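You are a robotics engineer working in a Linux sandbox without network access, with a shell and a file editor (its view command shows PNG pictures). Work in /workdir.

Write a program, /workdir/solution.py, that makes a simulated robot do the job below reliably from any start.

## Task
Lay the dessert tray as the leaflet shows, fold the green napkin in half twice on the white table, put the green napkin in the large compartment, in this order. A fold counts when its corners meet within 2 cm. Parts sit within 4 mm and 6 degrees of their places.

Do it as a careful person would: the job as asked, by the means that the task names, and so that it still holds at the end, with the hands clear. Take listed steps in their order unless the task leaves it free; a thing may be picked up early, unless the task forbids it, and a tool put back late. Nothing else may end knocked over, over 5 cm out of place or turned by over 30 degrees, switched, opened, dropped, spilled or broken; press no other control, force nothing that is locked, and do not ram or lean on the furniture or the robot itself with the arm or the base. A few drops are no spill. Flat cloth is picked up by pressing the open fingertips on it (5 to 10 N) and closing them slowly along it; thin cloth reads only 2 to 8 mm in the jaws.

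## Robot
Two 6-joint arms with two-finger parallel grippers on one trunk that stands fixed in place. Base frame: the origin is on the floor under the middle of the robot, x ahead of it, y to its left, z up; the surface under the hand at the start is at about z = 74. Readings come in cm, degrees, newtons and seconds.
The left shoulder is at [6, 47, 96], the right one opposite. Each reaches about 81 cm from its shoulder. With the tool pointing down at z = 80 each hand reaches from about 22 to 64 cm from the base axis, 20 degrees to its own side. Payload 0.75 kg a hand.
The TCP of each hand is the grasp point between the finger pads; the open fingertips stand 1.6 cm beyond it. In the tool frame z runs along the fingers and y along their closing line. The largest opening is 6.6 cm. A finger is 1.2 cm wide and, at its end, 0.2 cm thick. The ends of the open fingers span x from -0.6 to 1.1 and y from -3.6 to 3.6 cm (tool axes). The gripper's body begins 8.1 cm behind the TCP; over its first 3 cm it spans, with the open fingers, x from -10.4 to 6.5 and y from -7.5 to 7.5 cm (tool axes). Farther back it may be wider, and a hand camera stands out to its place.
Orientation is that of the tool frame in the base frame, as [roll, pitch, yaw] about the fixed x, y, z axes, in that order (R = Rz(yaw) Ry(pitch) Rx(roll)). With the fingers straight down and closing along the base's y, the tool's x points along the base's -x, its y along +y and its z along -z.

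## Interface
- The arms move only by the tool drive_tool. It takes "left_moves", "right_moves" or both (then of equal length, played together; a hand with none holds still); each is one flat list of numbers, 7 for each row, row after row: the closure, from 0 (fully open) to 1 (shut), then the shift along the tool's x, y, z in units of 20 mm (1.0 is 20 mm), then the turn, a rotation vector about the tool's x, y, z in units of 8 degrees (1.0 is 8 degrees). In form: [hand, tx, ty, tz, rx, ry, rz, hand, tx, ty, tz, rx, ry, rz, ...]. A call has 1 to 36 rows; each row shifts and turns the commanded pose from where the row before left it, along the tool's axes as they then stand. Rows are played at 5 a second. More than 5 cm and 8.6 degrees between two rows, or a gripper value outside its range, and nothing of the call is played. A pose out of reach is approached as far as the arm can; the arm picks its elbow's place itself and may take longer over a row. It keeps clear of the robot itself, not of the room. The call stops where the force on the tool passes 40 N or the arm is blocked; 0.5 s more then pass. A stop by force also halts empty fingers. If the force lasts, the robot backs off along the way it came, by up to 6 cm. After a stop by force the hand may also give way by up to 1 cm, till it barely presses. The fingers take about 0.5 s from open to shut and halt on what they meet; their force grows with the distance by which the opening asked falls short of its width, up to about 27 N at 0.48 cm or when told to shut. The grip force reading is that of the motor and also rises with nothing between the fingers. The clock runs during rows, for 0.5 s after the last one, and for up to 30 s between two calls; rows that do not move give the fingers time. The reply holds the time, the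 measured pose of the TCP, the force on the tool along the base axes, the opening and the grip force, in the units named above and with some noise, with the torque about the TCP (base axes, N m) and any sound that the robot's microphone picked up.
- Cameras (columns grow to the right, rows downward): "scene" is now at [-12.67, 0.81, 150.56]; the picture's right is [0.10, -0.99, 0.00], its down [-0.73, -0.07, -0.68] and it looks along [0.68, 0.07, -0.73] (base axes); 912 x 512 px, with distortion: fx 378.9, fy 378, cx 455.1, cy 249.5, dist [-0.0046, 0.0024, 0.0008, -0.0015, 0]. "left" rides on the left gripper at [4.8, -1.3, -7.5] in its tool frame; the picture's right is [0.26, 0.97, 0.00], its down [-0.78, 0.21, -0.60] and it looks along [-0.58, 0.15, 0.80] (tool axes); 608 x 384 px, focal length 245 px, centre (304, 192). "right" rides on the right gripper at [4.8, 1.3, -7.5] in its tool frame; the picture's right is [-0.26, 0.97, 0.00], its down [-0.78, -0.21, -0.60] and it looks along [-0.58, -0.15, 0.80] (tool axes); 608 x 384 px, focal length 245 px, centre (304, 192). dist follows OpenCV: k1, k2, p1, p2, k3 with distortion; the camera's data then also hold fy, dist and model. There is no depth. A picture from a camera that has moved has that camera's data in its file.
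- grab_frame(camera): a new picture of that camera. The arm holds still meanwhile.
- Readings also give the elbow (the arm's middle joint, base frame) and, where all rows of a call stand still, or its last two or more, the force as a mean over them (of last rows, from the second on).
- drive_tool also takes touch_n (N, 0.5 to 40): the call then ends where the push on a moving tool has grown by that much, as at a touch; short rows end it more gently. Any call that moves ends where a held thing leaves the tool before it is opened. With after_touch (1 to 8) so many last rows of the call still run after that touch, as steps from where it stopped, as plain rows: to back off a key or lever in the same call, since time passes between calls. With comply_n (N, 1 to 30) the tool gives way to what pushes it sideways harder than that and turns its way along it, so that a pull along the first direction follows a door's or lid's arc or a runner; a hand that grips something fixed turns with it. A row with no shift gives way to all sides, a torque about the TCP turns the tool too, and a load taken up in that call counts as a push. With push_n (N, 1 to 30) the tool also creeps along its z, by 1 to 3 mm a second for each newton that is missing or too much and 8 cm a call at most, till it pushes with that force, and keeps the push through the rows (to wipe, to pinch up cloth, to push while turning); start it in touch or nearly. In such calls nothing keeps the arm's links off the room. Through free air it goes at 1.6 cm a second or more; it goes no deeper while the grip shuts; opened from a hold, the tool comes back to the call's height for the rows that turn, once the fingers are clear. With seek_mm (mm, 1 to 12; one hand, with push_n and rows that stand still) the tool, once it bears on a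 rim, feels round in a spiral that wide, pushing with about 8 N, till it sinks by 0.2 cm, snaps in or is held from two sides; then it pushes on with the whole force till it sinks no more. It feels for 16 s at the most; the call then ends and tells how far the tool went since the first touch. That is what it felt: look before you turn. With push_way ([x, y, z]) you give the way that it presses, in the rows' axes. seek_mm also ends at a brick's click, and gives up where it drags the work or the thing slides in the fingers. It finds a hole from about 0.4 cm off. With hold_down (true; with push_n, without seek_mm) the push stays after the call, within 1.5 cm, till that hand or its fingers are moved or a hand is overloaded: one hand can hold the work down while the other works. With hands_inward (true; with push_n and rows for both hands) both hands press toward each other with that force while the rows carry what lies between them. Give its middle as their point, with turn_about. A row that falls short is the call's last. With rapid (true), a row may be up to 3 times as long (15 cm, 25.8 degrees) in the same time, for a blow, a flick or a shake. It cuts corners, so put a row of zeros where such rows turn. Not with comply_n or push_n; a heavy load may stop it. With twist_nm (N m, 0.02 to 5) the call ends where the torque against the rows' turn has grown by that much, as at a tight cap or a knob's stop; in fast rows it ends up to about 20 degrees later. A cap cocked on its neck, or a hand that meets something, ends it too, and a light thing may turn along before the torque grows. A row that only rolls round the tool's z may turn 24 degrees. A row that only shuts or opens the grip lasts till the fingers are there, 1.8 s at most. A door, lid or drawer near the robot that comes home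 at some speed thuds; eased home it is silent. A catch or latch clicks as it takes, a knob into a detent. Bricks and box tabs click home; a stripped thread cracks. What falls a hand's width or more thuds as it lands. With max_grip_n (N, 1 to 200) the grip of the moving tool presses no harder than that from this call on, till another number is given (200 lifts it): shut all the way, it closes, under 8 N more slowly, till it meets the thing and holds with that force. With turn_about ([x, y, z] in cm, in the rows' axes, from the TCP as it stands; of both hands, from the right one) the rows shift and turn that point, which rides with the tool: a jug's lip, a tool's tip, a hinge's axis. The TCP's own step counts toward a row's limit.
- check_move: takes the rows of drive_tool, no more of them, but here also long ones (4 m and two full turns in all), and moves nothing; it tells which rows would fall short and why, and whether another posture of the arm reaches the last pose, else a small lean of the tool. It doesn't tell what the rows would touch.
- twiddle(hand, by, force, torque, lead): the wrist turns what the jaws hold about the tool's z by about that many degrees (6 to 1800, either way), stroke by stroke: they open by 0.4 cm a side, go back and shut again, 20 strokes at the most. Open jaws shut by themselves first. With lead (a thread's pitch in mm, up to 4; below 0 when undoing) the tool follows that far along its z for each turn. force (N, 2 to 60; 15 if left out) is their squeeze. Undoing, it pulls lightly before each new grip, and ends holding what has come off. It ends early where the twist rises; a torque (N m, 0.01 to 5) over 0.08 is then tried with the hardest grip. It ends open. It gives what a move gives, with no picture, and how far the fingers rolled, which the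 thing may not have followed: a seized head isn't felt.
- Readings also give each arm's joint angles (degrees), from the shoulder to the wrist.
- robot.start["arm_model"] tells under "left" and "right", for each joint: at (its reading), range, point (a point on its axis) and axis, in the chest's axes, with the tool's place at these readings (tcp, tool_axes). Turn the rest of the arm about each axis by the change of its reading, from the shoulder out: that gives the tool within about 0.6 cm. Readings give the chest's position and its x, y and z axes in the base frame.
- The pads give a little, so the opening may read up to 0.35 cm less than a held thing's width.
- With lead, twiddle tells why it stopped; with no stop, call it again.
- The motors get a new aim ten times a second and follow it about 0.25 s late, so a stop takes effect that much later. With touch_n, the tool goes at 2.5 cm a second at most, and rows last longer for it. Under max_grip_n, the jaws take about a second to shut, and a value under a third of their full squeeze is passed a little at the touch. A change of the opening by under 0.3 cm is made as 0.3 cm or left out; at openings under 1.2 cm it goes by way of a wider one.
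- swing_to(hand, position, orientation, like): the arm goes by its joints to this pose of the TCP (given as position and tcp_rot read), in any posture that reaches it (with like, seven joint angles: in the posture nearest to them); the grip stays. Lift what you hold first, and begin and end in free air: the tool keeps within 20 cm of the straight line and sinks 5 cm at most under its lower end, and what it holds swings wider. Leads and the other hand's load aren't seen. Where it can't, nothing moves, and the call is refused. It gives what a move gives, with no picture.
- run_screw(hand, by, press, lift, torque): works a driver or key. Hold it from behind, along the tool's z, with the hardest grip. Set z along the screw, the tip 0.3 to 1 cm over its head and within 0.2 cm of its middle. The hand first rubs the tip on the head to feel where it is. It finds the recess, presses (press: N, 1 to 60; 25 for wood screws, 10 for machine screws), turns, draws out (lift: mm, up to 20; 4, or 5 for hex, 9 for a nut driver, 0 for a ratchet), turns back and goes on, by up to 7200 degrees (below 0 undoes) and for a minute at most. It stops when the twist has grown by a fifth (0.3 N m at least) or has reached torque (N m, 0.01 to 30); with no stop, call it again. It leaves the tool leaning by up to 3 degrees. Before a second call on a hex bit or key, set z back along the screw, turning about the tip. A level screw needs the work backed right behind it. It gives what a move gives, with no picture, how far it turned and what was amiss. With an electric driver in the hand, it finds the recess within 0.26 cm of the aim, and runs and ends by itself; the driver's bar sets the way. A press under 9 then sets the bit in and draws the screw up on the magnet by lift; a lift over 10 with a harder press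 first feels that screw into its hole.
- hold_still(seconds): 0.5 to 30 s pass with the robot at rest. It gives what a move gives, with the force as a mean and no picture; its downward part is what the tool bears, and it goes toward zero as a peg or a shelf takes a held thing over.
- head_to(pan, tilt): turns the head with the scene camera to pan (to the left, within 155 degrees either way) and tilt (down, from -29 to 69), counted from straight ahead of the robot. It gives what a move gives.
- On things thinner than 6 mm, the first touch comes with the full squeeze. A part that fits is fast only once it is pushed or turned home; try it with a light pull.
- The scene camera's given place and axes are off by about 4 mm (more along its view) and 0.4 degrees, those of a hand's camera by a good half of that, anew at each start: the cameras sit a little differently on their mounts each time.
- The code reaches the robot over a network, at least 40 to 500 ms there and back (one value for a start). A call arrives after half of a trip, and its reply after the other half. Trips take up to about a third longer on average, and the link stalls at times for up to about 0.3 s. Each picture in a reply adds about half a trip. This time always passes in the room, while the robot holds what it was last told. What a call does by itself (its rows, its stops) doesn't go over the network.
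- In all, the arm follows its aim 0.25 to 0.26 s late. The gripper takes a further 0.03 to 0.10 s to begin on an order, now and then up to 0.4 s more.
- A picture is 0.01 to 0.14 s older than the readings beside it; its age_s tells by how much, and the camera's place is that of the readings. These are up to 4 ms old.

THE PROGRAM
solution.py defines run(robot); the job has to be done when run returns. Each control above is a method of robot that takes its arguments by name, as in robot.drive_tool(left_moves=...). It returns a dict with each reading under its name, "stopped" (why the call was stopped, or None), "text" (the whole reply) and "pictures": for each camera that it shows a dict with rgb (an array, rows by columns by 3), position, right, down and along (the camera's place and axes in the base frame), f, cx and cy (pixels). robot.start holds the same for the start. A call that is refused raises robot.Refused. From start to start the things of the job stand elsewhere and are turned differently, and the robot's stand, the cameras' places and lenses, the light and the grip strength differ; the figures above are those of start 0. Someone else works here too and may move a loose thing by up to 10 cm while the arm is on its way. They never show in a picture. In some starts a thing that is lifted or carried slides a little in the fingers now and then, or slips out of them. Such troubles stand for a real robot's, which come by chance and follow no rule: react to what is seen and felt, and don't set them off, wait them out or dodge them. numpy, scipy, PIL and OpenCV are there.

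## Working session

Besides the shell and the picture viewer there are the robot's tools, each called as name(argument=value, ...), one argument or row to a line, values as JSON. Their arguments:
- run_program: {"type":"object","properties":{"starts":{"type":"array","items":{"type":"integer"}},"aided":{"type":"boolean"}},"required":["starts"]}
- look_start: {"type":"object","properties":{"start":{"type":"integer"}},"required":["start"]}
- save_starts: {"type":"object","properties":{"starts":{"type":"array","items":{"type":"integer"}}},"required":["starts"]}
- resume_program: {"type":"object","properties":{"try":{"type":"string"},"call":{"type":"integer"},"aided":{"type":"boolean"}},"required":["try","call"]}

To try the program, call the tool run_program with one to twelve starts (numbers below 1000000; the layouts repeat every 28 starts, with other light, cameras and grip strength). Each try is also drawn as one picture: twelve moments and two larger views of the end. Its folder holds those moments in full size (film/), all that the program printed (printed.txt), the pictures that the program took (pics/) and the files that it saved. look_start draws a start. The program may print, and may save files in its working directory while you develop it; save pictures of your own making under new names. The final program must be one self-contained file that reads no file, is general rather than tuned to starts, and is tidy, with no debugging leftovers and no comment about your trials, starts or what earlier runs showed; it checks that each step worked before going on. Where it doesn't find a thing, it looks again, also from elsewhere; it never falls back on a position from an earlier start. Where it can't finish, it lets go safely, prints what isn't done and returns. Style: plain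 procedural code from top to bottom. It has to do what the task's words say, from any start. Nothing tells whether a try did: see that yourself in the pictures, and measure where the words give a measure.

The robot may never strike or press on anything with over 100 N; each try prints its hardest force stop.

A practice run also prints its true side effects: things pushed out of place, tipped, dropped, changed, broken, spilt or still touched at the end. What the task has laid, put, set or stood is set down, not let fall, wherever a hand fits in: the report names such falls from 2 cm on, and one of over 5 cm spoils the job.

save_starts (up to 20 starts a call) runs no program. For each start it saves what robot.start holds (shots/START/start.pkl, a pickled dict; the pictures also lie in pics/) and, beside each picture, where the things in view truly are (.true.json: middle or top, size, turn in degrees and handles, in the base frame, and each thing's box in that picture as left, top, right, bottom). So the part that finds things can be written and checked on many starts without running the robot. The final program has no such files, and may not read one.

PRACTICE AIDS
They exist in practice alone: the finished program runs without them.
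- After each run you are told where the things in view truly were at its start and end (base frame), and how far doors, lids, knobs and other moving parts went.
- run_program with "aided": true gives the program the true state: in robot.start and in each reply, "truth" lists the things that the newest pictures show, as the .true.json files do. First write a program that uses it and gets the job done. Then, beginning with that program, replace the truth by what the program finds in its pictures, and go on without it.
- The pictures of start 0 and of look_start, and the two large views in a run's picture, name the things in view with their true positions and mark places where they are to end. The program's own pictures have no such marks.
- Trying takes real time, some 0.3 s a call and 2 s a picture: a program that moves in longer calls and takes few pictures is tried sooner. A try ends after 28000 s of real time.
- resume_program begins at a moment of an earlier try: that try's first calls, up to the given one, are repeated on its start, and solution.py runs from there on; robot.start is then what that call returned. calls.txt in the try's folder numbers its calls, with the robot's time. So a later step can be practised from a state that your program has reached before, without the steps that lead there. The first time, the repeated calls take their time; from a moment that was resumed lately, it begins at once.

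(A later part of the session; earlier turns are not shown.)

View /workdir/dev/a.png

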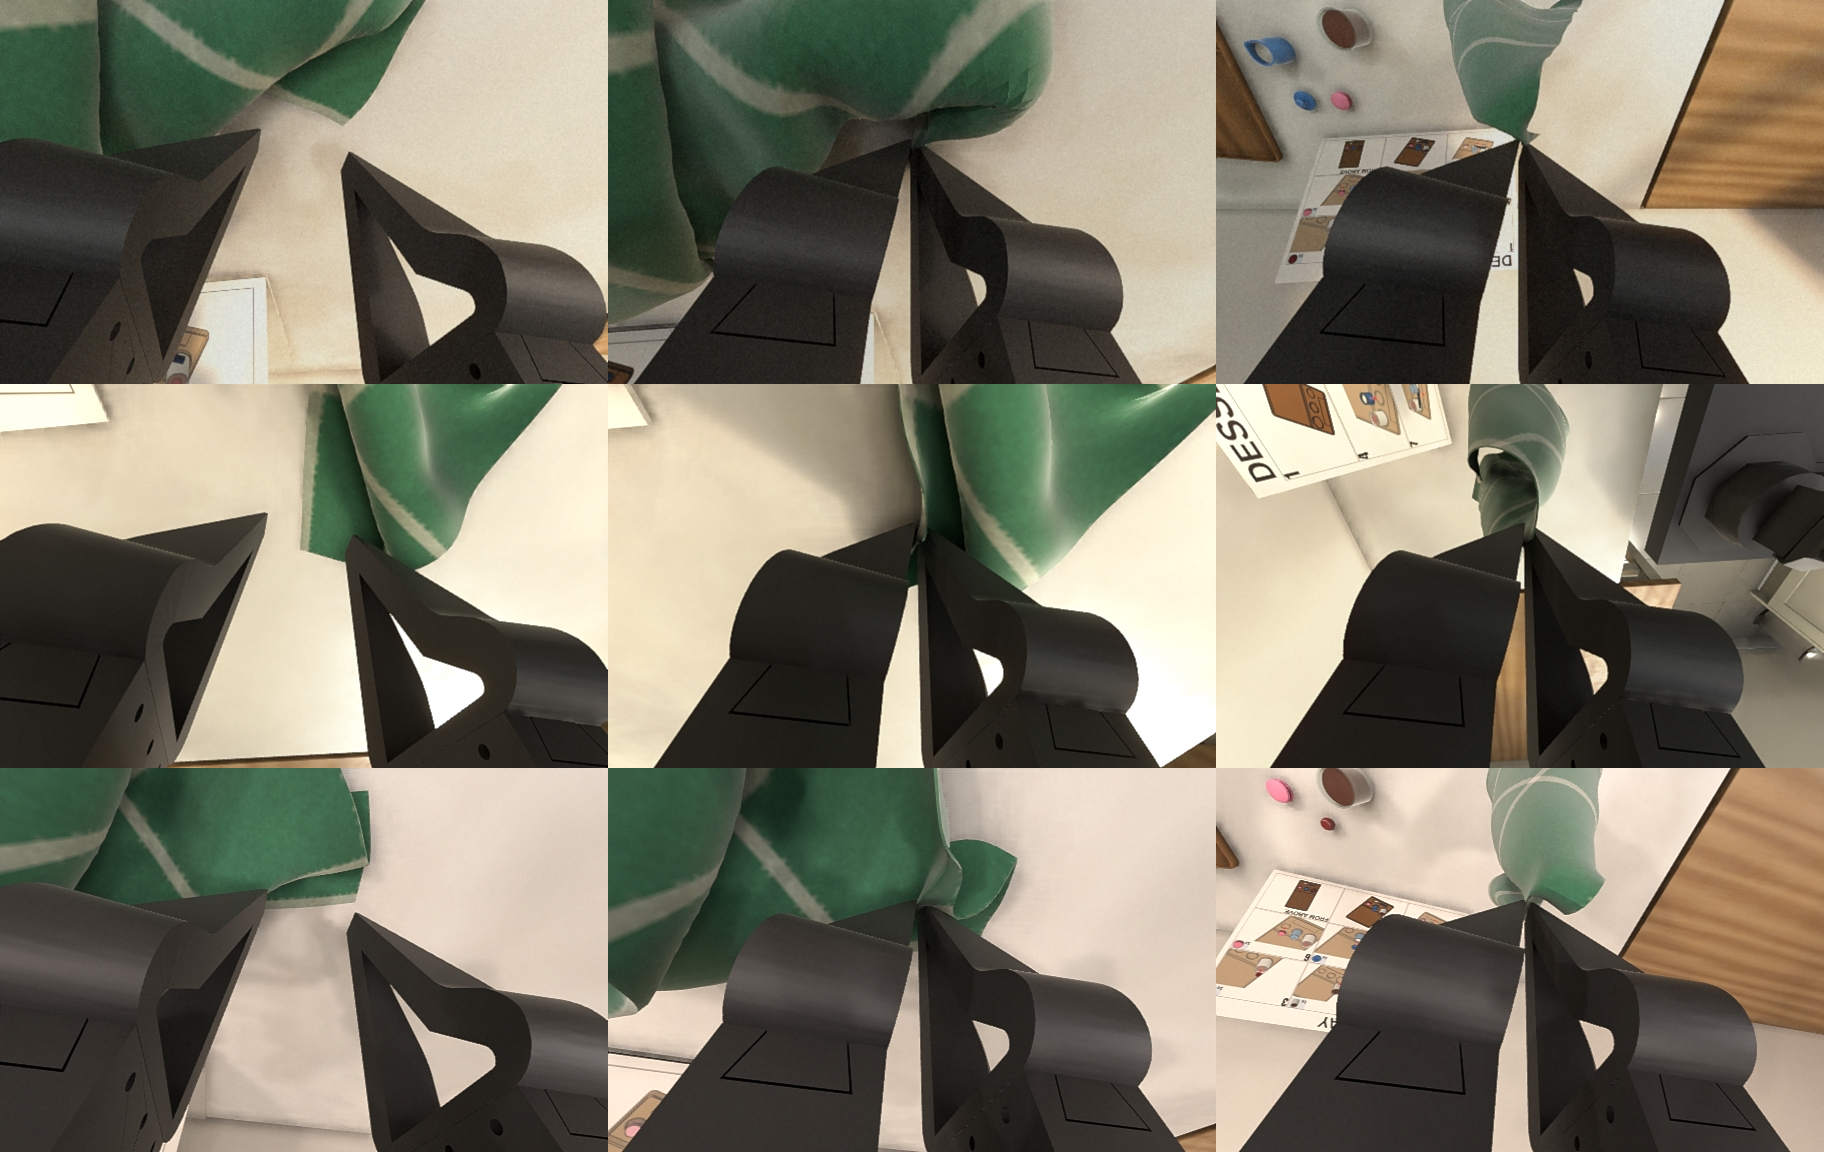

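```bash
cd /workdir/dev; ls -la; wc -l p*.py; cat p1_arm.py
```

```text
total 15560
drwxr-xr-x 3 agent agent    4096 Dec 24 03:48 .
drwxr-xr-x 7 agent agent    4096 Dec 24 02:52 ..
drwxr-xr-x 2 agent agent    4096 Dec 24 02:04 __pycache__
-rw-r--r-- 1 agent agent 2673847 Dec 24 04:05 a.png
-rw-r--r-- 1 agent agent 1640056 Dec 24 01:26 b.png
-rw-r--r-- 1 agent agent  652618 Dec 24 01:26 c.png
-rw-r--r-- 1 agent agent   47173 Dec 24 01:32 cal.pkl
-rw-r--r-- 1 agent agent    6688 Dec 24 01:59 cal6.pkl
-rw-r--r-- 1 agent agent 1676230 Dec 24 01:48 cal7.pkl
-rw-r--r-- 1 agent agent    2010 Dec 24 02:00 devrun.py
-rw-r--r-- 1 agent agent     807 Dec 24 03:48 e.py
-rw-r--r-- 1 agent agent    1016 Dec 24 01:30 fit0.py
-rw-r--r-- 1 agent agent    5272 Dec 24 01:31 fit1.py
-rw-r--r-- 1 agent agent    1495 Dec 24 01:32 fit2.py
-rw-r--r-- 1 agent agent     630 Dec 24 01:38 fit3.py
-rw-r--r-- 1 agent agent    1498 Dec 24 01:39 fit4.py
-rw-r--r-- 1 agent agent    1510 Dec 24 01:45 fit5.py
-rw-r--r-- 1 agent agent    1495 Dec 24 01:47 fit6.py
-rw-r--r-- 1 agent agent     788 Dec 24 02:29 fr.py
-rw-r--r-- 1 agent agent     652 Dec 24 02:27 lg.py
-rw-r--r-- 1 agent agent    3070 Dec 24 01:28 lib0.py
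-rw-r--r-- 1 agent agent 2142613 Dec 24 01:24 m0.png
-rw-r--r-- 1 agent agent 2258915 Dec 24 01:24 m1.png
-rw-r--r-- 1 agent agent 2261973 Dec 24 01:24 m2.png
-rw-r--r-- 1 agent agent 2269990 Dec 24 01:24 m3.png
-rw-r--r-- 1 agent agent     320 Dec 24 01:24 mont.py
-rw-r--r-- 1 agent agent     512 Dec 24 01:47 off.py
-rw-r--r-- 1 agent agent   10218 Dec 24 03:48 p1_arm.py
-rw-r--r-- 1 agent agent   12680 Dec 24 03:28 p2_see.py
-rw-r--r-- 1 agent agent   18245 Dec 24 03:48 p3_parts.py
-rw-r--r-- 1 agent agent   26268 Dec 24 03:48 p4_lay.py
-rw-r--r-- 1 agent agent     284 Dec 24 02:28 rep.py
-rwxr-xr-x 1 agent agent     343 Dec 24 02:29 res.sh
-rw-r--r-- 1 agent agent    1110 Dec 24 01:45 sr.py
-rw-r--r-- 1 agent agent    1683 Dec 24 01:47 t1.py
-rw-r--r-- 1 agent agent    1086 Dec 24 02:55 t10.py
-rw-r--r-- 1 agent agent    1056 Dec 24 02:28 t11.py
-rw-r--r-- 1 agent agent     593 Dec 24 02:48 t12.py
-rw-r--r-- 1 agent agent    1168 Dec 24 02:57 t13.py
-rw-r--r-- 1 agent agent    1117 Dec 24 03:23 t14.py
-rw-r--r-- 1 agent agent    1401 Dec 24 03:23 t15.py
-rw-r--r-- 1 agent agent     519 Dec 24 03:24 t16.py
-rw-r--r-- 1 agent agent    1076 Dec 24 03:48 t17.py
-rw-r--r-- 1 agent agent    1145 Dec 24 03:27 t18.py
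-rw-r--r-- 1 agent agent    1153 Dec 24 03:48 t19.py
-rw-r--r-- 1 agent agent    1645 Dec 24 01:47 t2.py
-rw-r--r-- 1 agent agent    1682 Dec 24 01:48 t3.py
-rw-r--r-- 1 agent agent    1151 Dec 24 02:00 t4.py
-rw-r--r-- 1 agent agent     651 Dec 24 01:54 t5.py
-rw-r--r-- 1 agent agent    1088 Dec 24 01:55 t6.py
-rw-r--r-- 1 agent agent    1408 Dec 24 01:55 t7.py
-rw-r--r-- 1 agent agent     766 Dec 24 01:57 t8.py
-rw-r--r-- 1 agent agent     450 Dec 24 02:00 t9.py
-rw-r--r-- 1 agent agent     246 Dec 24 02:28 tr.py
-rw-r--r-- 1 agent agent     879 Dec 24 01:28 truth.py
-rw-r--r-- 1 agent agent     590 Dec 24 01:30 util.py
-rw-r--r-- 1 agent agent     886 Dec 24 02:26 v.py
-rw-r--r-- 1 agent agent    2603 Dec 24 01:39 x1.py
-rw-r--r-- 1 agent agent     753 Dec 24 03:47 x2.py
-rw-r--r-- 1 agent agent     783 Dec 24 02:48 x3.py
-rw-r--r-- 1 agent agent     716 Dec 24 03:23 zj.py
-rw-r--r-- 1 agent agent     697 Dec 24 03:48 zm.py
  253 p1_arm.py
  263 p2_see.py
  338 p3_parts.py
  546 p4_lay.py
 1400 total
"""Lay the dessert tray, fold the napkin in half twice and put it in the large compartment.

Lengths are in cm and angles in degrees; places are in the base frame unless said otherwise.
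"""
import itertools

import cv2
import numpy as np
from scipy import ndimage
from scipy.optimize import least_squares
from scipy.spatial.transform import Rotation

TABLE = 74.0                                    # height of the table top
TIP = 1.6                                       # fingertips beyond the TCP
OPENING = 6.6
SIDE = {"left": 1, "right": -1}
UP = np.array([0.0, 0.0, 1.0])
FLANGE = np.array([[0.0, 0, 1], [0, 1, 0], [-1, 0, 0]])     # tool axes in the last link
# Usual size of an arm's errors: joint offsets, camera shift and turn, base shift and tilt, link lengths.
ARM_ERRORS = np.array([0.8, 0.3, 0.3, 3, 1.5, 3] + [0.2] * 3 + [0.25] * 3 + [0.4, 0.4, 0.2, 0.35, 0.35, 0.15, 0.15])
NO_ERROR = np.zeros(19)

S = {}                                          # all that is known about the robot and the room


# ---------------------------------------------------------------- geometry

def rot_x(a):
    c, s = np.cos(np.radians(a)), np.sin(np.radians(a))
    return np.array([[1, 0, 0], [0, c, -s], [0, s, c]])


def rot_y(a):
    c, s = np.cos(np.radians(a)), np.sin(np.radians(a))
    return np.array([[c, 0, s], [0, 1, 0], [-s, 0, c]])


def rot_z(a):
    c, s = np.cos(np.radians(a)), np.sin(np.radians(a))
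    return np.array([[c, -s, 0], [s, c, 0], [0, 0, 1]])


def rot_vec(v):
    return cv2.Rodrigues(np.radians(np.asarray(v, float)))[0]


def turn_of(R):
    return Rotation.from_matrix(R).as_rotvec(degrees=True)


def norm(v):
    return np.linalg.norm(v, axis=-1)


def unit(v):
    return v / np.maximum(norm(v), 1e-9)[..., None]


def wrap(a, period=360):
    return (a + period / 2) % period - period / 2


def heading(v):
    return np.degrees(np.arctan2(v[1], v[0]))


def at(place, z):
    return np.array([place[0], place[1], z], float)


# ---------------------------------------------------------------- the arms

def shoulder(hand):
    return np.array([6.0, 47.0 * SIDE[hand], 96.0])


def bearing(hand, place):
    return heading(at(place, 0) - shoulder(hand))


def tool_axes(yaw, lean=0.0, toward=None):
    """Fingers down and camera facing yaw; then the fingers swing by lean, by default toward yaw."""
    toward = yaw if toward is None else toward
    return rot_z(toward) @ rot_y(-lean) @ rot_z(yaw - toward) @ np.diag([-1.0, 1, -1])


def forward(hand, q, error=NO_ERROR):
    """The tool's pose at these joint angles, on an arm that is built with these errors."""
    q = q + error[:6]
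    upper = rot_x(error[15]) @ rot_y(error[16]) @ rot_z(q[0]) @ rot_y(q[1])
    fore = upper @ rot_y(q[2] - 90)
    R = fore @ rot_x(q[3]) @ rot_y(q[4]) @ rot_x(q[5]) @ FLANGE
    wrist = shoulder(hand) + error[12:15] + upper @ [6, 0, 30 + error[17]] + (30 + error[18]) * fore[:, 0]
    return wrist + 20 * R[:, 2], R


def inverse(hand, p, R):
    """Joint angles for a pose; beyond the reach, those of the stretched arm."""
    wrist = p - 20 * R[:, 2] - shoulder(hand)
    upper, crank = np.hypot(30, 6), np.degrees(np.arctan2(6, 30))
    d = np.clip(norm(wrist), 5, upper + 29.999)
    rise = np.degrees(np.arcsin(wrist[2] / norm(wrist)))
    a = np.degrees(np.arccos((upper ** 2 + d * d - 900) / (2 * upper * d)))
    b = np.degrees(np.arccos((900 + d * d - upper ** 2) / (60 * d)))
    M = (rot_z(heading(wrist)) @ rot_y(b - rise)).T @ R @ FLANGE.T
    last = np.degrees([np.arctan2(M[1, 0], -M[2, 0]), np.arccos(np.clip(M[0, 0], -1, 1)),
                       np.arctan2(M[0, 1], M[0, 2])])
    return np.array([heading(wrist), 90 - rise - a - crank, a + b + crank, *last])


def ease(hand, p, R):
    """Degrees left to the nearest joint limit or stretched posture; below 0 the pose is unusable."""
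    q = inverse(hand, p, R)
    return min(67.5 - q[1], q[1] + 70, q[2] - 44, 165 - q[2], 120 - abs(q[3]),
               q[4] - 10, 120 - q[4], 168 - abs(q[5]))


def read_joints(hand):
    R = Rotation.from_euler("xyz", S["reply"][hand + "_tcp_rot"], degrees=True).as_matrix()
    return inverse(hand, np.array(S["reply"][hand + "_position"], float), R)


def tcp(hand):
    """The true pose of the tool: the readings, corrected by the errors that the calibration found."""
    return forward(hand, read_joints(hand), S["error"][hand])


def joints_for(hand, p, R):
    """What the joints read when the tool truly has this pose."""
    plain = inverse(hand, p, R)
    q = plain - S["error"][hand][:6]
    return q + plain - inverse(hand, *forward(hand, q, S["error"][hand]))


def width(hand):
    return S["reply"][hand + "_gripper_width"]


def drive(rows, **options):
    """Play rows for one or both hands; returns why the robot stopped, or None."""
    for first in range(0, len(next(iter(rows.values()))), 36):
        moves = {hand + "_moves": [float(v) for row in rows[hand][first:first + 36] for v in row]
                 for hand in rows}
        S["reply"] = S["robot"].drive_tool(**moves, **options)
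        if S["reply"]["stopped"]:
            for hand in rows:
                S["lead"][hand] = np.zeros(6)
            return S["reply"]["stopped"]
    return None


def command_for(q, lead):
    """The command under which the soft joints rest at q, each having last moved in the sense of lead."""
    fore = np.sin(np.radians(q[1] + q[2]))
    load = 0.37 * np.sin(np.radians(q[1] + 11)) + 0.36 * fore
    friction = np.array([0.13, 0.52 + 0.9 * load, 0.35, 0.12, 0.15, 0.18])
    return q + lead * friction - np.array([0, 1.9 * load, 0.4 * fore, 0, 0, 0])


def follow(paths, rest=0, spread=1, **options):
    """Take each hand through its list of poses, with at least spread rows from one to the next."""
    commands = {}
    for hand, poses in paths.items():
        q, lead = read_joints(hand), S["lead"][hand]
        commands[hand] = [command_for(q, lead)]
        for p, R in poses:
            goal = joints_for(hand, p, R)
            moving = abs(goal - q) > [0.05, 0.07, 0.08, 0.15, 0.15, 0.3]
            lead, q = np.where(moving, np.sign(goal - q), lead), np.where(moving, goal, q)
            commands[hand].append(command_for(q, lead))
        S["lead"][hand] = lead
    rows = {hand: [] for hand in paths}
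    for k in range(len(next(iter(paths.values())))):
        for pieces in itertools.count(spread):
            new = {}
            for hand in paths:
                poses = [forward(hand, q) for q in np.linspace(*commands[hand][k:k + 2], pieces + 1)]
                new[hand] = [np.r_[S["closure"][hand], R0.T @ (p1 - p0) / 2, turn_of(R0.T @ R1) / 8]
                             for (p0, R0), (p1, R1) in zip(poses, poses[1:])]
            if all(norm(row[1:4]) < 2.45 and norm(row[4:]) < 1.06 for hand in new for row in new[hand]):
                break
        for hand in paths:
            rows[hand] += new[hand]
    for hand in paths:
        rows[hand] += [[S["closure"][hand], 0, 0, 0, 0, 0, 0]] * rest
    return drive(rows, **options)


def move(goals, step=3.0, rest=0, **options):
    """Take each hand along straight lines through its waypoints, in step with the other hand."""
    paths = {hand: [tcp(hand)] for hand in goals}
    for k in range(len(next(iter(goals.values())))):
        legs = {hand: (goals[hand][k][0] - paths[hand][-1][0],
                       turn_of(paths[hand][-1][1].T @ goals[hand][k][1])) for hand in goals}
        n = int(np.ceil(max(max(norm(shift) / step, norm(turn) / 7.5, 0.5) for shift, turn in legs.values())))
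        for hand, (shift, turn) in legs.items():
            p, R = paths[hand][-1]
            paths[hand] += [(p + shift * i / n, R @ rot_vec(turn * i / n)) for i in range(1, n + 1)]
    return follow({hand: path[1:] for hand, path in paths.items()}, rest, **options)


def settle(hand, goal, axis=None, point=(0, 0, 0), within=0.06, press=0.65):
    """Creep a point of the tool forward along the axis onto the goal, or till it bears on something.

    Sideways it is steered by the wrist alone, whose joints stick the least. Returns how far it stays short.
    """
    asked, first = 0.0, None
    for _ in range(16):
        p, R = tcp(hand)
        ahead = R[:, 2] if axis is None else axis
        x, y, short = np.linalg.solve(np.column_stack([R[:, 0], R[:, 1], ahead]), goal - p - R @ point)
        first = short if first is None else first
        strain, aside = asked - (first - short), np.hypot(x, y)
        if strain > (press if short > 0.22 else 0.3) or short < 0.08 and aside < within:
            break
        step = np.clip(short, 0, 0.3) * (aside < max(2 * within, 0.3 * short))
        x, y = np.array([x, y]) * min(0.85, 0.4 / max(aside, 0.1))
        asked += step
        if drive({hand: [np.r_[S["closure"][hand], (step * ahead @ R + [x, y, 0]) / 2, np.degrees([-y, x, 0]) / 160]]}):
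            return short
    if strain > 0.25:
        drive({hand: [np.r_[S["closure"][hand], (0.15 - strain) * ahead @ R / 2, 0, 0, 0]]})
    return short


def way(hand, p, R, count=4):
    """Waypoints to a pose, along which the wrist rolls the way round that its joint allows."""
    p0, R0 = tcp(hand)
    roll0, roll1 = inverse(hand, p0, R0)[5], inverse(hand, p, R)[5]
    swing = turn_of((R0 @ rot_z(-roll0)).T @ R @ rot_z(-roll1))
    return [(p0 + t * (p - p0), R0 @ rot_z(-roll0) @ rot_vec(t * swing) @ rot_z(roll0 + t * (roll1 - roll0)))
            for t in np.arange(1, count + 1) / count]


def set_jaws(hands, opening, steps=1, **options):
    rows = {}
    for hand in hands:
        closures = np.linspace(S["closure"][hand], np.clip(1 - opening / OPENING, 0, 1), steps + 1)[1:]
        rows[hand] = [[c, 0, 0, 0, 0, 0, 0] for c in closures]
        S["closure"][hand] = closures[-1]
    return drive(rows, **options)


def park(*hands):
    """Lift the hands and take them to their own sides, out of the scene camera's view of the work."""
    goals = {}
    for hand in hands:
        p, R = tcp(hand)
        home = np.array([27.0, 67.0 * SIDE[hand], 100.0])
        if norm(p - home) > 3:
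            goals[hand] = [(at(q, max(q[2], 95.0)), Q) for q, Q in [(p, R)] + way(hand, home, tool_axes(0))]
    if goals:
        move(goals, step=4.0)
```

```bash
cd /workdir/dev; cat p2_see.py; cat devrun.py; cat x2.py; cat off.py; cat util.py; cat mont.py; cat rep.py
```

```text
# ---------------------------------------------------------------- pictures

# A finger's two outline edges, from its tip backward: tool x, distance from the gripping face, tool z.
FINGER_EDGES = np.array([[[0.854, 0.174, 1.6], [1.457, 1.478, -1.4]],
                         [[-0.102, -0.007, 1.6], [-1.161, 0.284, -1.4]]])


def given_axes(shot):
    u, _, v = np.linalg.svd(np.column_stack([shot["right"], shot["down"], shot["along"]]))
    return u @ v


def prepare(camera, shot):
    """A picture without distortion and colour cast, in which the table's brightness is about 1."""
    lens = np.array([[shot["f"], 0, shot["cx"] - 0.5], [0, shot.get("fy", shot["f"]), shot["cy"] - 0.5],
                     [0, 0, 1]])
    rgb = np.asarray(shot["rgb"], np.float32)
    if shot.get("dist") is not None:
        maps = cv2.initUndistortRectifyMap(lens, np.array(shot["dist"], float), None, lens,
                                           rgb.shape[1::-1], cv2.CV_32FC1)
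        rgb = np.clip(cv2.remap(rgb, *maps, cv2.INTER_CUBIC, borderMode=cv2.BORDER_REPLICATE), 0, 255)
    rgb = cv2.GaussianBlur(rgb, (0, 0), 0.7)
    some = rgb[::4, ::4].reshape(-1, 3)
    pale = some[(some.min(1) > 0.62 * some.max(1)) & (some[:, 1] > 80) & (some.max(1) < 250)]
    if len(pale) > 300:
        S["white"][camera] = np.median(pale[pale[:, 1] >= np.median(pale[:, 1])], axis=0)
    rgb = rgb / S["white"][camera]
    red, green, blue = np.moveaxis(np.log(rgb + 0.06), 2, 0)
    pic = {"camera": camera, "lens": lens, "rgb": rgb, "light": rgb @ np.float32([0.3, 0.6, 0.1]),
           "warm": red - blue, "rosy": red + blue - 2 * green, "green": green - np.maximum(red, blue - 0.1),
           "given": (np.array(shot["position"], float), given_axes(shot))}
    pic["vivid"], pic["hue"] = cv2.cartToPolar(pic["warm"], pic["rosy"], angleInDegrees=True)
    pic["wood"] = ((pic["warm"] > 0.2) & (green - blue > 0.07) & (pic["light"] < 0.45 + pic["warm"])).astype(np.float32)
    pic["fingers"] = np.zeros(rgb.shape[:2], np.float32)
    if camera in SIDE:
        offset, turn = S["mount"][camera]
        R = pic["given"][1] @ turn.T
        pic["joints"], pic["gap"] = inverse(camera, pic["given"][0] - R @ offset, R), width(camera)
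        for side in (-1, 1):
            (a, a2), (b, b2) = project(pic, finger_edges(pic, side), mount(camera, S["error"][camera]))
            wedge = np.int32([a + 900 * unit(a2 - a), a, b, b + 900 * unit(b2 - b)])
            cv2.fillPoly(pic["fingers"], [wedge], 1.0)
            cv2.line(pic["fingers"], np.int32(a + 165 * unit(a2 - a)).tolist(), wedge[0].tolist(), 1.0, 60)
        pic["fingers"] = cv2.dilate(pic["fingers"], np.ones((5, 5)))
    pic["eye"] = eye(pic, S["error"][camera])
    return pic


def look(camera):
    return prepare(camera, S["robot"].grab_frame(camera=camera)["pictures"][camera])


def mount(hand, error):
    """A hand camera's true place and axes in its tool frame."""
    offset, turn = S["mount"][hand]
    return offset + error[6:9], rot_vec(error[9:12]) @ turn


def eye(pic, error):
    """The true place and axes of the camera that took the picture."""
    if pic["camera"] not in SIDE:
        return pic["given"][0] + error[:3], rot_vec(error[3:]) @ pic["given"][1]
    p, R = forward(pic["camera"], pic["joints"] + error[:6])
    offset, turn = mount(pic["camera"], error)
    return p + R @ offset, R @ turn


def project(pic, points, view=None):
    place, axes = pic["eye"] if view is None else view
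    q = (points - place) @ axes @ pic["lens"].T
    return np.where(q[..., 2:] > 0.5, q[..., :2] / np.maximum(q[..., 2:], 0.5), -1e4)


def on_level(pic, pixels, z, view=None):
    """Where the rays through the pixels reach the height z."""
    place, axes = pic["eye"] if view is None else view
    pixels = np.asarray(pixels, float)
    rays = np.concatenate([pixels, np.ones_like(pixels[..., :1])], -1) @ (axes @ np.linalg.inv(pic["lens"])).T
    return place + rays * (z - place[2]) / np.minimum(rays[..., 2:], -1e-3)


def sample(layer, pixels, outside=0.0):
    return ndimage.map_coordinates(layer, [pixels[..., 1], pixels[..., 0]], order=1, cval=outside)


def across(pic, points, along, outward, view=None):
    """Pixels of points on an edge, the edge's outward normals there and the pixels to a cm outward."""
    pixels = project(pic, points, view)
    run = unit(project(pic, points + 0.05 * along, view) - pixels)
    normals = np.stack([run[:, 1], -run[:, 0]], 1)
    scale = np.sum((project(pic, points + 0.05 * outward, view) - pixels) * normals, 1) / 0.05
    return pixels, normals * np.sign(scale)[:, None], abs(scale)


def snap(pixels, normals, reach, response, least):
    """Shift each pixel along its normal to where response(pixels) peaks; also which of them found one."""
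    steps = np.arange(-reach, reach + 0.1, 0.5)
    values = response(pixels[:, None] + steps[:, None] * normals[:, None])
    best, each = values.argmax(1), np.arange(len(pixels))
    k = np.clip(best, 1, len(steps) - 2)
    before, peak, after = values[each, k - 1], values[each, k], values[each, k + 1]
    shift = steps[k] + np.clip(0.25 * (before - after) / np.minimum(before + after - 2 * peak, -1e-6), -1, 1)
    return pixels + shift[:, None] * normals, (k == best) & (peak > least)


def finger_edges(pic, side):
    return (FINGER_EDGES + [0, pic["gap"] / 2, 0]) * [1, side, 1]


def match_fingers(pics, reach=18):
    """Points on the fingers' edges (tool frame), with the pixels and normals at which they are seen."""
    pic, light = pics[0], np.mean([p["light"] for p in pics], axis=0)
    points, along, outward = [], [], []
    for side in (-1, 1):
        edges = finger_edges(pic, side)
        for edge, other in (edges, edges[::-1]):
            for t in np.linspace(0.1, 0.9, 6):
                points.append(edge[0] + t * (edge[1] - edge[0]))
                along.append(edge[1] - edge[0])
                outward.append(edge[1] - other[1])
    view = mount(pic["camera"], S["error"][pic["camera"]])
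    pixels, normals, _ = across(pic, np.array(points), np.array(along), np.array(outward), view)
    n = normals[:, None]
    pixels, ok = snap(pixels, normals, reach,
                      lambda q: (sample(light, q + n) - sample(light, q - n))
                      * (sample(light, q - 3 * n) < 0.5), 0.06)
    return np.array(points)[ok], pixels[ok], normals[ok]


# ---------------------------------------------------------------- the tray

TRAY_HALF = np.array([11.3, 18.5])
TRAY_FLOOR = 0.6
RINGS = [(-7.0, 3.0, 1.2, 0.4), (0.5, 2.405, 1.2, 0.4), (7.4, 2.117, 0.9, 0.2)]      # u, radius, top, width
RING_ROW = -8.52
COMPARTMENT = np.array([0.0, 7.2, TRAY_FLOOR])
RIM_TOP, RIM_FOOT = -1, -2


def tray_outline():
    """Points on the tray's ridges and outer edges (tray frame), their normals and each ridge's width."""
    rows = []
    for u, radius, top, wide in RINGS:
        for a in np.arange(0, 360, 12):
            rows.append([*([u, RING_ROW, top] + radius * rot_z(a)[:, 0]), *rot_z(a)[:, 0], wide])
    lines = [((-9.5, -3.785, 1.87), (9.5, -3.785, 1.87), (0, 1, 0), 0.6, 20)]
    for s in (-1, 1):
        v = -15.01 + 2.05 * s
        lines.append(((-6, v, 0.89), (6, v, 0.89), (0, 1, 0), 0.25, 14))
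        lines.append(((6.94 * s, -16.4, 0.89), (6.94 * s, -13.6, 0.89), (1, 0, 0), 0.25, 5))
        for kind, z, inset in ((RIM_TOP, 1.74, 0.0), (RIM_FOOT, 0.2, 0.17)):
            u, v = s * (TRAY_HALF - inset)
            lines.append(((u, -16.5, z), (u, 16.5, z), (s, 0, 0), kind, 28))
            lines.append(((-9.3, v, z), (9.3, v, z), (0, s, 0), kind, 16))
    for a, b, normal, kind, count in lines:
        rows += [[*point, *normal, kind] for point in np.linspace(a, b, count)]
    rows = np.array(rows, float)
    return rows[:, :3], rows[:, 3:6], rows[:, 6]


TRAY_POINTS, TRAY_NORMALS, TRAY_KINDS = tray_outline()


def from_tray(points, tray=None):
    tray = S["tray"] if tray is None else tray
    return np.asarray(points, float) @ rot_z(tray[2]).T + at(tray, TABLE)


def in_tray(points):
    return (np.asarray(points, float) - at(S["tray"], TABLE)) @ rot_z(S["tray"][2])


def match_tray(pic, view, tray, reach):
    """The tray's points that the picture shows, with the pixels and normals at which it shows them."""
    points, outward = from_tray(TRAY_POINTS, tray), TRAY_NORMALS @ rot_z(tray[2]).T
    pixels, normals, scale = across(pic, points, np.cross(outward, UP), outward, view)
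    facing = np.sum((view[0] - points) * outward, 1) / (view[0][2] - TABLE)
    shown = (TRAY_KINDS > 0) | np.where(TRAY_KINDS == RIM_TOP, facing < 0, facing > 0.25)
    light, wood, n = pic["light"], pic["wood"], normals[:, None]
    crest = np.clip(0.3 * TRAY_KINDS * scale, 0, 5)[:, None, None] * n
    flank = np.clip(0.5 * TRAY_KINDS * scale + 1.2, 1.5, 8)[:, None, None] * n

    def response(q):
        a, b = (sample(light, q + s * crest) - sample(light, q + s * flank) for s in (-1, 1))
        ridge = (np.minimum(a, b) / 2 + (a + b) / 4) / (sample(light, q) + 0.03)
        ridge *= sample(wood, q + flank) * sample(wood, q - flank)
        rim = (sample(light, q + n) - sample(light, q - n)) * 0.5
        rim *= sample(wood, q - 4 * n) * (1 - sample(wood, q + 4 * n, 1))
        return np.where(TRAY_KINDS[:, None] > 0, ridge, rim) * (sample(pic["fingers"], q, 1) == 0)

    pixels, ok = snap(pixels, normals, reach, response, 0.03)
    return TRAY_POINTS[ok & shown], pixels[ok & shown], normals[ok & shown]


def misfit(pic, view, points, pixels, normals):
    return np.sum((project(pic, points, view) - pixels) * normals, 1)


def tamed(residuals, scale):
    """Residuals whose squares grow only slowly beyond scale, so that wrong matches count little."""
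    return np.sign(residuals) * scale * np.sqrt(np.log1p((residuals / scale) ** 2))


def fit_tray(pic, tray, reaches, slack=(1e-3, 1e-3), view=None):
    """Fit the tray's place and turn; the camera may give way by slack (cm, degrees)."""
    place, axes = pic["eye"] if view is None else view
    x = np.zeros(9)
    spread = np.repeat([3.0, *slack], 3)

    def view_of(x):
        return place + x[3:6], rot_vec(x[6:]) @ axes

    for reach in reaches:
        points, pixels, normals = match_tray(pic, view_of(x), tray + x[:3], reach)

        def residuals(x):
            off = misfit(pic, view_of(x), from_tray(points, tray + x[:3]), pixels, normals)
            return np.r_[tamed(off, reach / 5), x / spread]

        fit = least_squares(residuals, x, max_nfev=15)
        x = fit.x
    good = abs(fit.fun[:-9]) < reach / 4
    return tray + x[:3], view_of(x), (points[good], pixels[good], normals[good])


CELL = 0.25                                     # cm to a cell of the maps of the table
MAP_ORIGIN = np.array([15.0, -75.0])
MAP_XY = MAP_ORIGIN + CELL * np.stack(np.mgrid[:340, :620], -1)


def from_above(pic, layer, z, outside=0.0):
    """A layer of the picture as a map of the level z; rows run along x, columns along y."""
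    return sample(layer.astype(np.float32), project(pic, np.dstack([MAP_XY, np.full(MAP_XY.shape[:2], z)])),
                  outside)


def find_tray(pic):
    """Search the scene picture for the tray; None if it is not seen."""
    wood = ndimage.binary_opening(from_above(pic, pic["wood"], TABLE + 1) > 0.5, iterations=2)
    labels, count = ndimage.label(ndimage.binary_fill_holes(wood))
    fits = []
    for k in 1 + np.flatnonzero(np.bincount(labels.ravel(), minlength=count + 1)[1:] * CELL ** 2 > 350):
        middle, size, turn = cv2.minAreaRect(MAP_XY[labels == k].astype(np.float32))
        if abs(np.sort(size) - 2 * TRAY_HALF - 1).max() < 4:
            for half_turn in (0, 180):
                guess = np.array([*middle, wrap(turn + half_turn + 90 * (size[0] > size[1]))])
                tray, _, matches = fit_tray(pic, guess, (6, 4, 2.5), (0.1, 0.1))
                fits.append((len(matches[0]), list(tray)))
    return np.array(max(fits)[1]) if fits and max(fits)[0] > 60 else None


def sight_tray(pic):
    """Match the tray in a hand camera's picture whose axes may be off by several degrees."""
    grid = np.stack(np.mgrid[4:pic["light"].shape[1]:8, 4:pic["light"].shape[0]:8], -1).reshape(-1, 2)
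    grid = grid[sample(pic["fingers"], grid) == 0]
    wood, (place, axes) = sample(pic["wood"], grid) > 0.5, pic["eye"]

    def overlap(turn):
        seen = in_tray(on_level(pic, grid, TABLE + 1, (place, axes @ rot_vec(turn))))
        return np.sum((abs(seen[:, :2]) < TRAY_HALF + 0.2).all(1) == wood)

    turn = max(itertools.product(range(-8, 9, 2), range(-8, 9, 2), range(-6, 7, 3)), key=overlap)
    return fit_tray(pic, S["tray"], (14, 10, 7, 5, 3, 2.5), (0.5, 3), (place, axes @ rot_vec(turn)))[2]
"""dev-only wrapper: logs every call"""
import pickle,time,cv2,sys,traceback,numpy as np
np.set_printoptions(precision=2,suppress=True,linewidth=220)
class Logged:
    def __init__(s,robot):
        s.robot=robot;s.start=robot.start;s.Refused=robot.Refused;s.log=[];s.last=robot.start;s.t0=time.time();s.truth={};s.n=0;s.S={};s.tag=''
        s.truth.update({t['name']:t for t in robot.start.get('truth') or []})
    def __getattr__(s,name):
        def call(**k):
            r=getattr(s.robot,name)(**k);s.n+=1
            s.truth.update({t['name']:t for t in r.get('truth') or []})
            who='>'.join(f.name for f in traceback.extract_stack()[-5:-1])
            if name=='grab_frame':
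                q=dict(r['pictures'][k['camera']]);q['rgb']=cv2.imencode('.png',q['rgb'])[1];q['n']=s.n;q['who']=who
                q['S']=pickle.dumps({a:b for a,b in s.S.items() if a not in('robot','reply')})
                s.log.append(('pic',k['camera'],s.tag,q,{a:b for a,b in s.last.items() if a!='pictures'},list(s.truth.values())))
            else:
                if 'left_position' in r: s.last=r
                s.log.append((name,k,who,{a:b for a,b in r.items() if a!='pictures'},s.n))
                if r.get('stopped') and 'touch_n' not in k: print('  STOP',s.n,who,r['stopped'][:150])
            return r
        return call
    def save(s):
        pickle.dump(s.log,open('log.pkl','wb'));print('real',round(time.time()-s.t0))
def load(*parts):
    g={}
    g['note']=lambda *a:print(getattr(g.get('L'),'n',''),*[round(float(x),2) if isinstance(x,(float,np.floating)) else x for x in a])
    for p in parts: exec(compile(open(f'/workdir/dev/{p}.py').read(),p+'.py','exec'),g)
    return g
def go(robot,parts,main):
    g=load(*parts);L=Logged(robot);L.S=g['S'];g['L']=L
    out=sys.stdout;sys.stdout=open('out.txt','w',buffering=1)
    try: g[main](L)
    except Exception: traceback.print_exc(file=sys.stdout);print(traceback.format_exc()[-700:],file=out)
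    finally: L.save();sys.stdout=out
def main(robot):
    begin(robot);survey()
    note(S['tray'],S['edge'],S['leaflet'],S['error'])
    names=list(PARTS)
    pull=tray_shortfall();note('pull',pull)
    if pull: slide_tray(pull)
    for k,n in enumerate(names):
        try: lay(n,names[k:])
        except Unfinished as e: print('UNFINISHED',e);break
    if pull and L.truth[TRAY]['yaw']<78: slide_tray(-pull)
    take_stock([])
    T=L.truth;t=T[TRAY]
    for n in names:
        m=PARTS[n]['on'] if PARTS[n]['on']!=TRAY else n;e=(np.array(T[n]['centre'])-t['centre'])[:2]@rot_z(t['yaw'])[:2,:2]-PARTS[m]['place'][:2]
        print('RESULT',n[-3:],'%.0f,%.0f'%tuple(e*10),*(['y%d'%wrap(T[n]['yaw']-t['yaw'])] if n in(JUG,SPOON) else []),*(['TILT',T[n]['tilt']] if T[n]['tilt'] else []))
"""offline helpers"""
import devrun,types,os
from util import *
G=devrun.load(*[p for p in ['p1_arm','p2_see','p3_parts','p4_lay','p5_cloth','p6_run'] if os.path.exists(f'/workdir/dev/{p}.py')]);globals().update({k:v for k,v in G.items() if not k.startswith('__')})
def start(s):
    d=pickle.load(open(f'/workdir/shots/{s}/start.pkl','rb'));begin(types.SimpleNamespace(start=d));return d
def prep(p,restore=False):
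    if restore: S.update(pickle.loads(p['S']))
    S['reply']=p['r'];return prepare(p['cam'],p)
import pickle,cv2,numpy as np,glob
from mont import mont
from truth import truth
def pics(run,cam=None,tag=None):
    out=[]
    for e in pickle.load(open(f'/workdir/runs/{run}/log.pkl','rb')):
        if e[0]=='pic' and (cam is None or e[1]==cam) and (tag is None or str(e[2]).startswith(tag)):
            q=dict(e[3]);q['rgb']=cv2.imdecode(q['rgb'],1);q['cam']=e[1];q['tag']=e[2];q['r']=e[4];q['truth']={t['name']:t for t in e[5] or []};out.append(q)
    return out
def bgr(p): return np.ascontiguousarray(p['rgb'][...,::-1])
np.set_printoptions(precision=2,suppress=True,linewidth=200)
import cv2,numpy as np,sys
def mont(ims,cols,out):
    h=max(i.shape[0] for i in ims);w=max(i.shape[1] for i in ims)
    rows=(len(ims)+cols-1)//cols
    M=np.zeros((rows*h,cols*w,3),np.uint8)
    for k,i in enumerate(ims):
        M[k//cols*h:k//cols*h+i.shape[0],k%cols*w:k%cols*w+i.shape[1]]=i
    cv2.imwrite(out,M)
def rep(f,*pairs):
    s=open(f).read()
    for a,b in zip(pairs[::2],pairs[1::2]):
        if isinstance(a,tuple):
            i=s.index(a[0]);j=s.index(a[1],i+1) if a[1] else len(s);s=s[:i]+b+s[j:]
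        else:
            assert a in s,a;s=s.replace(a,b)
    open(f,'w').write(s)
```

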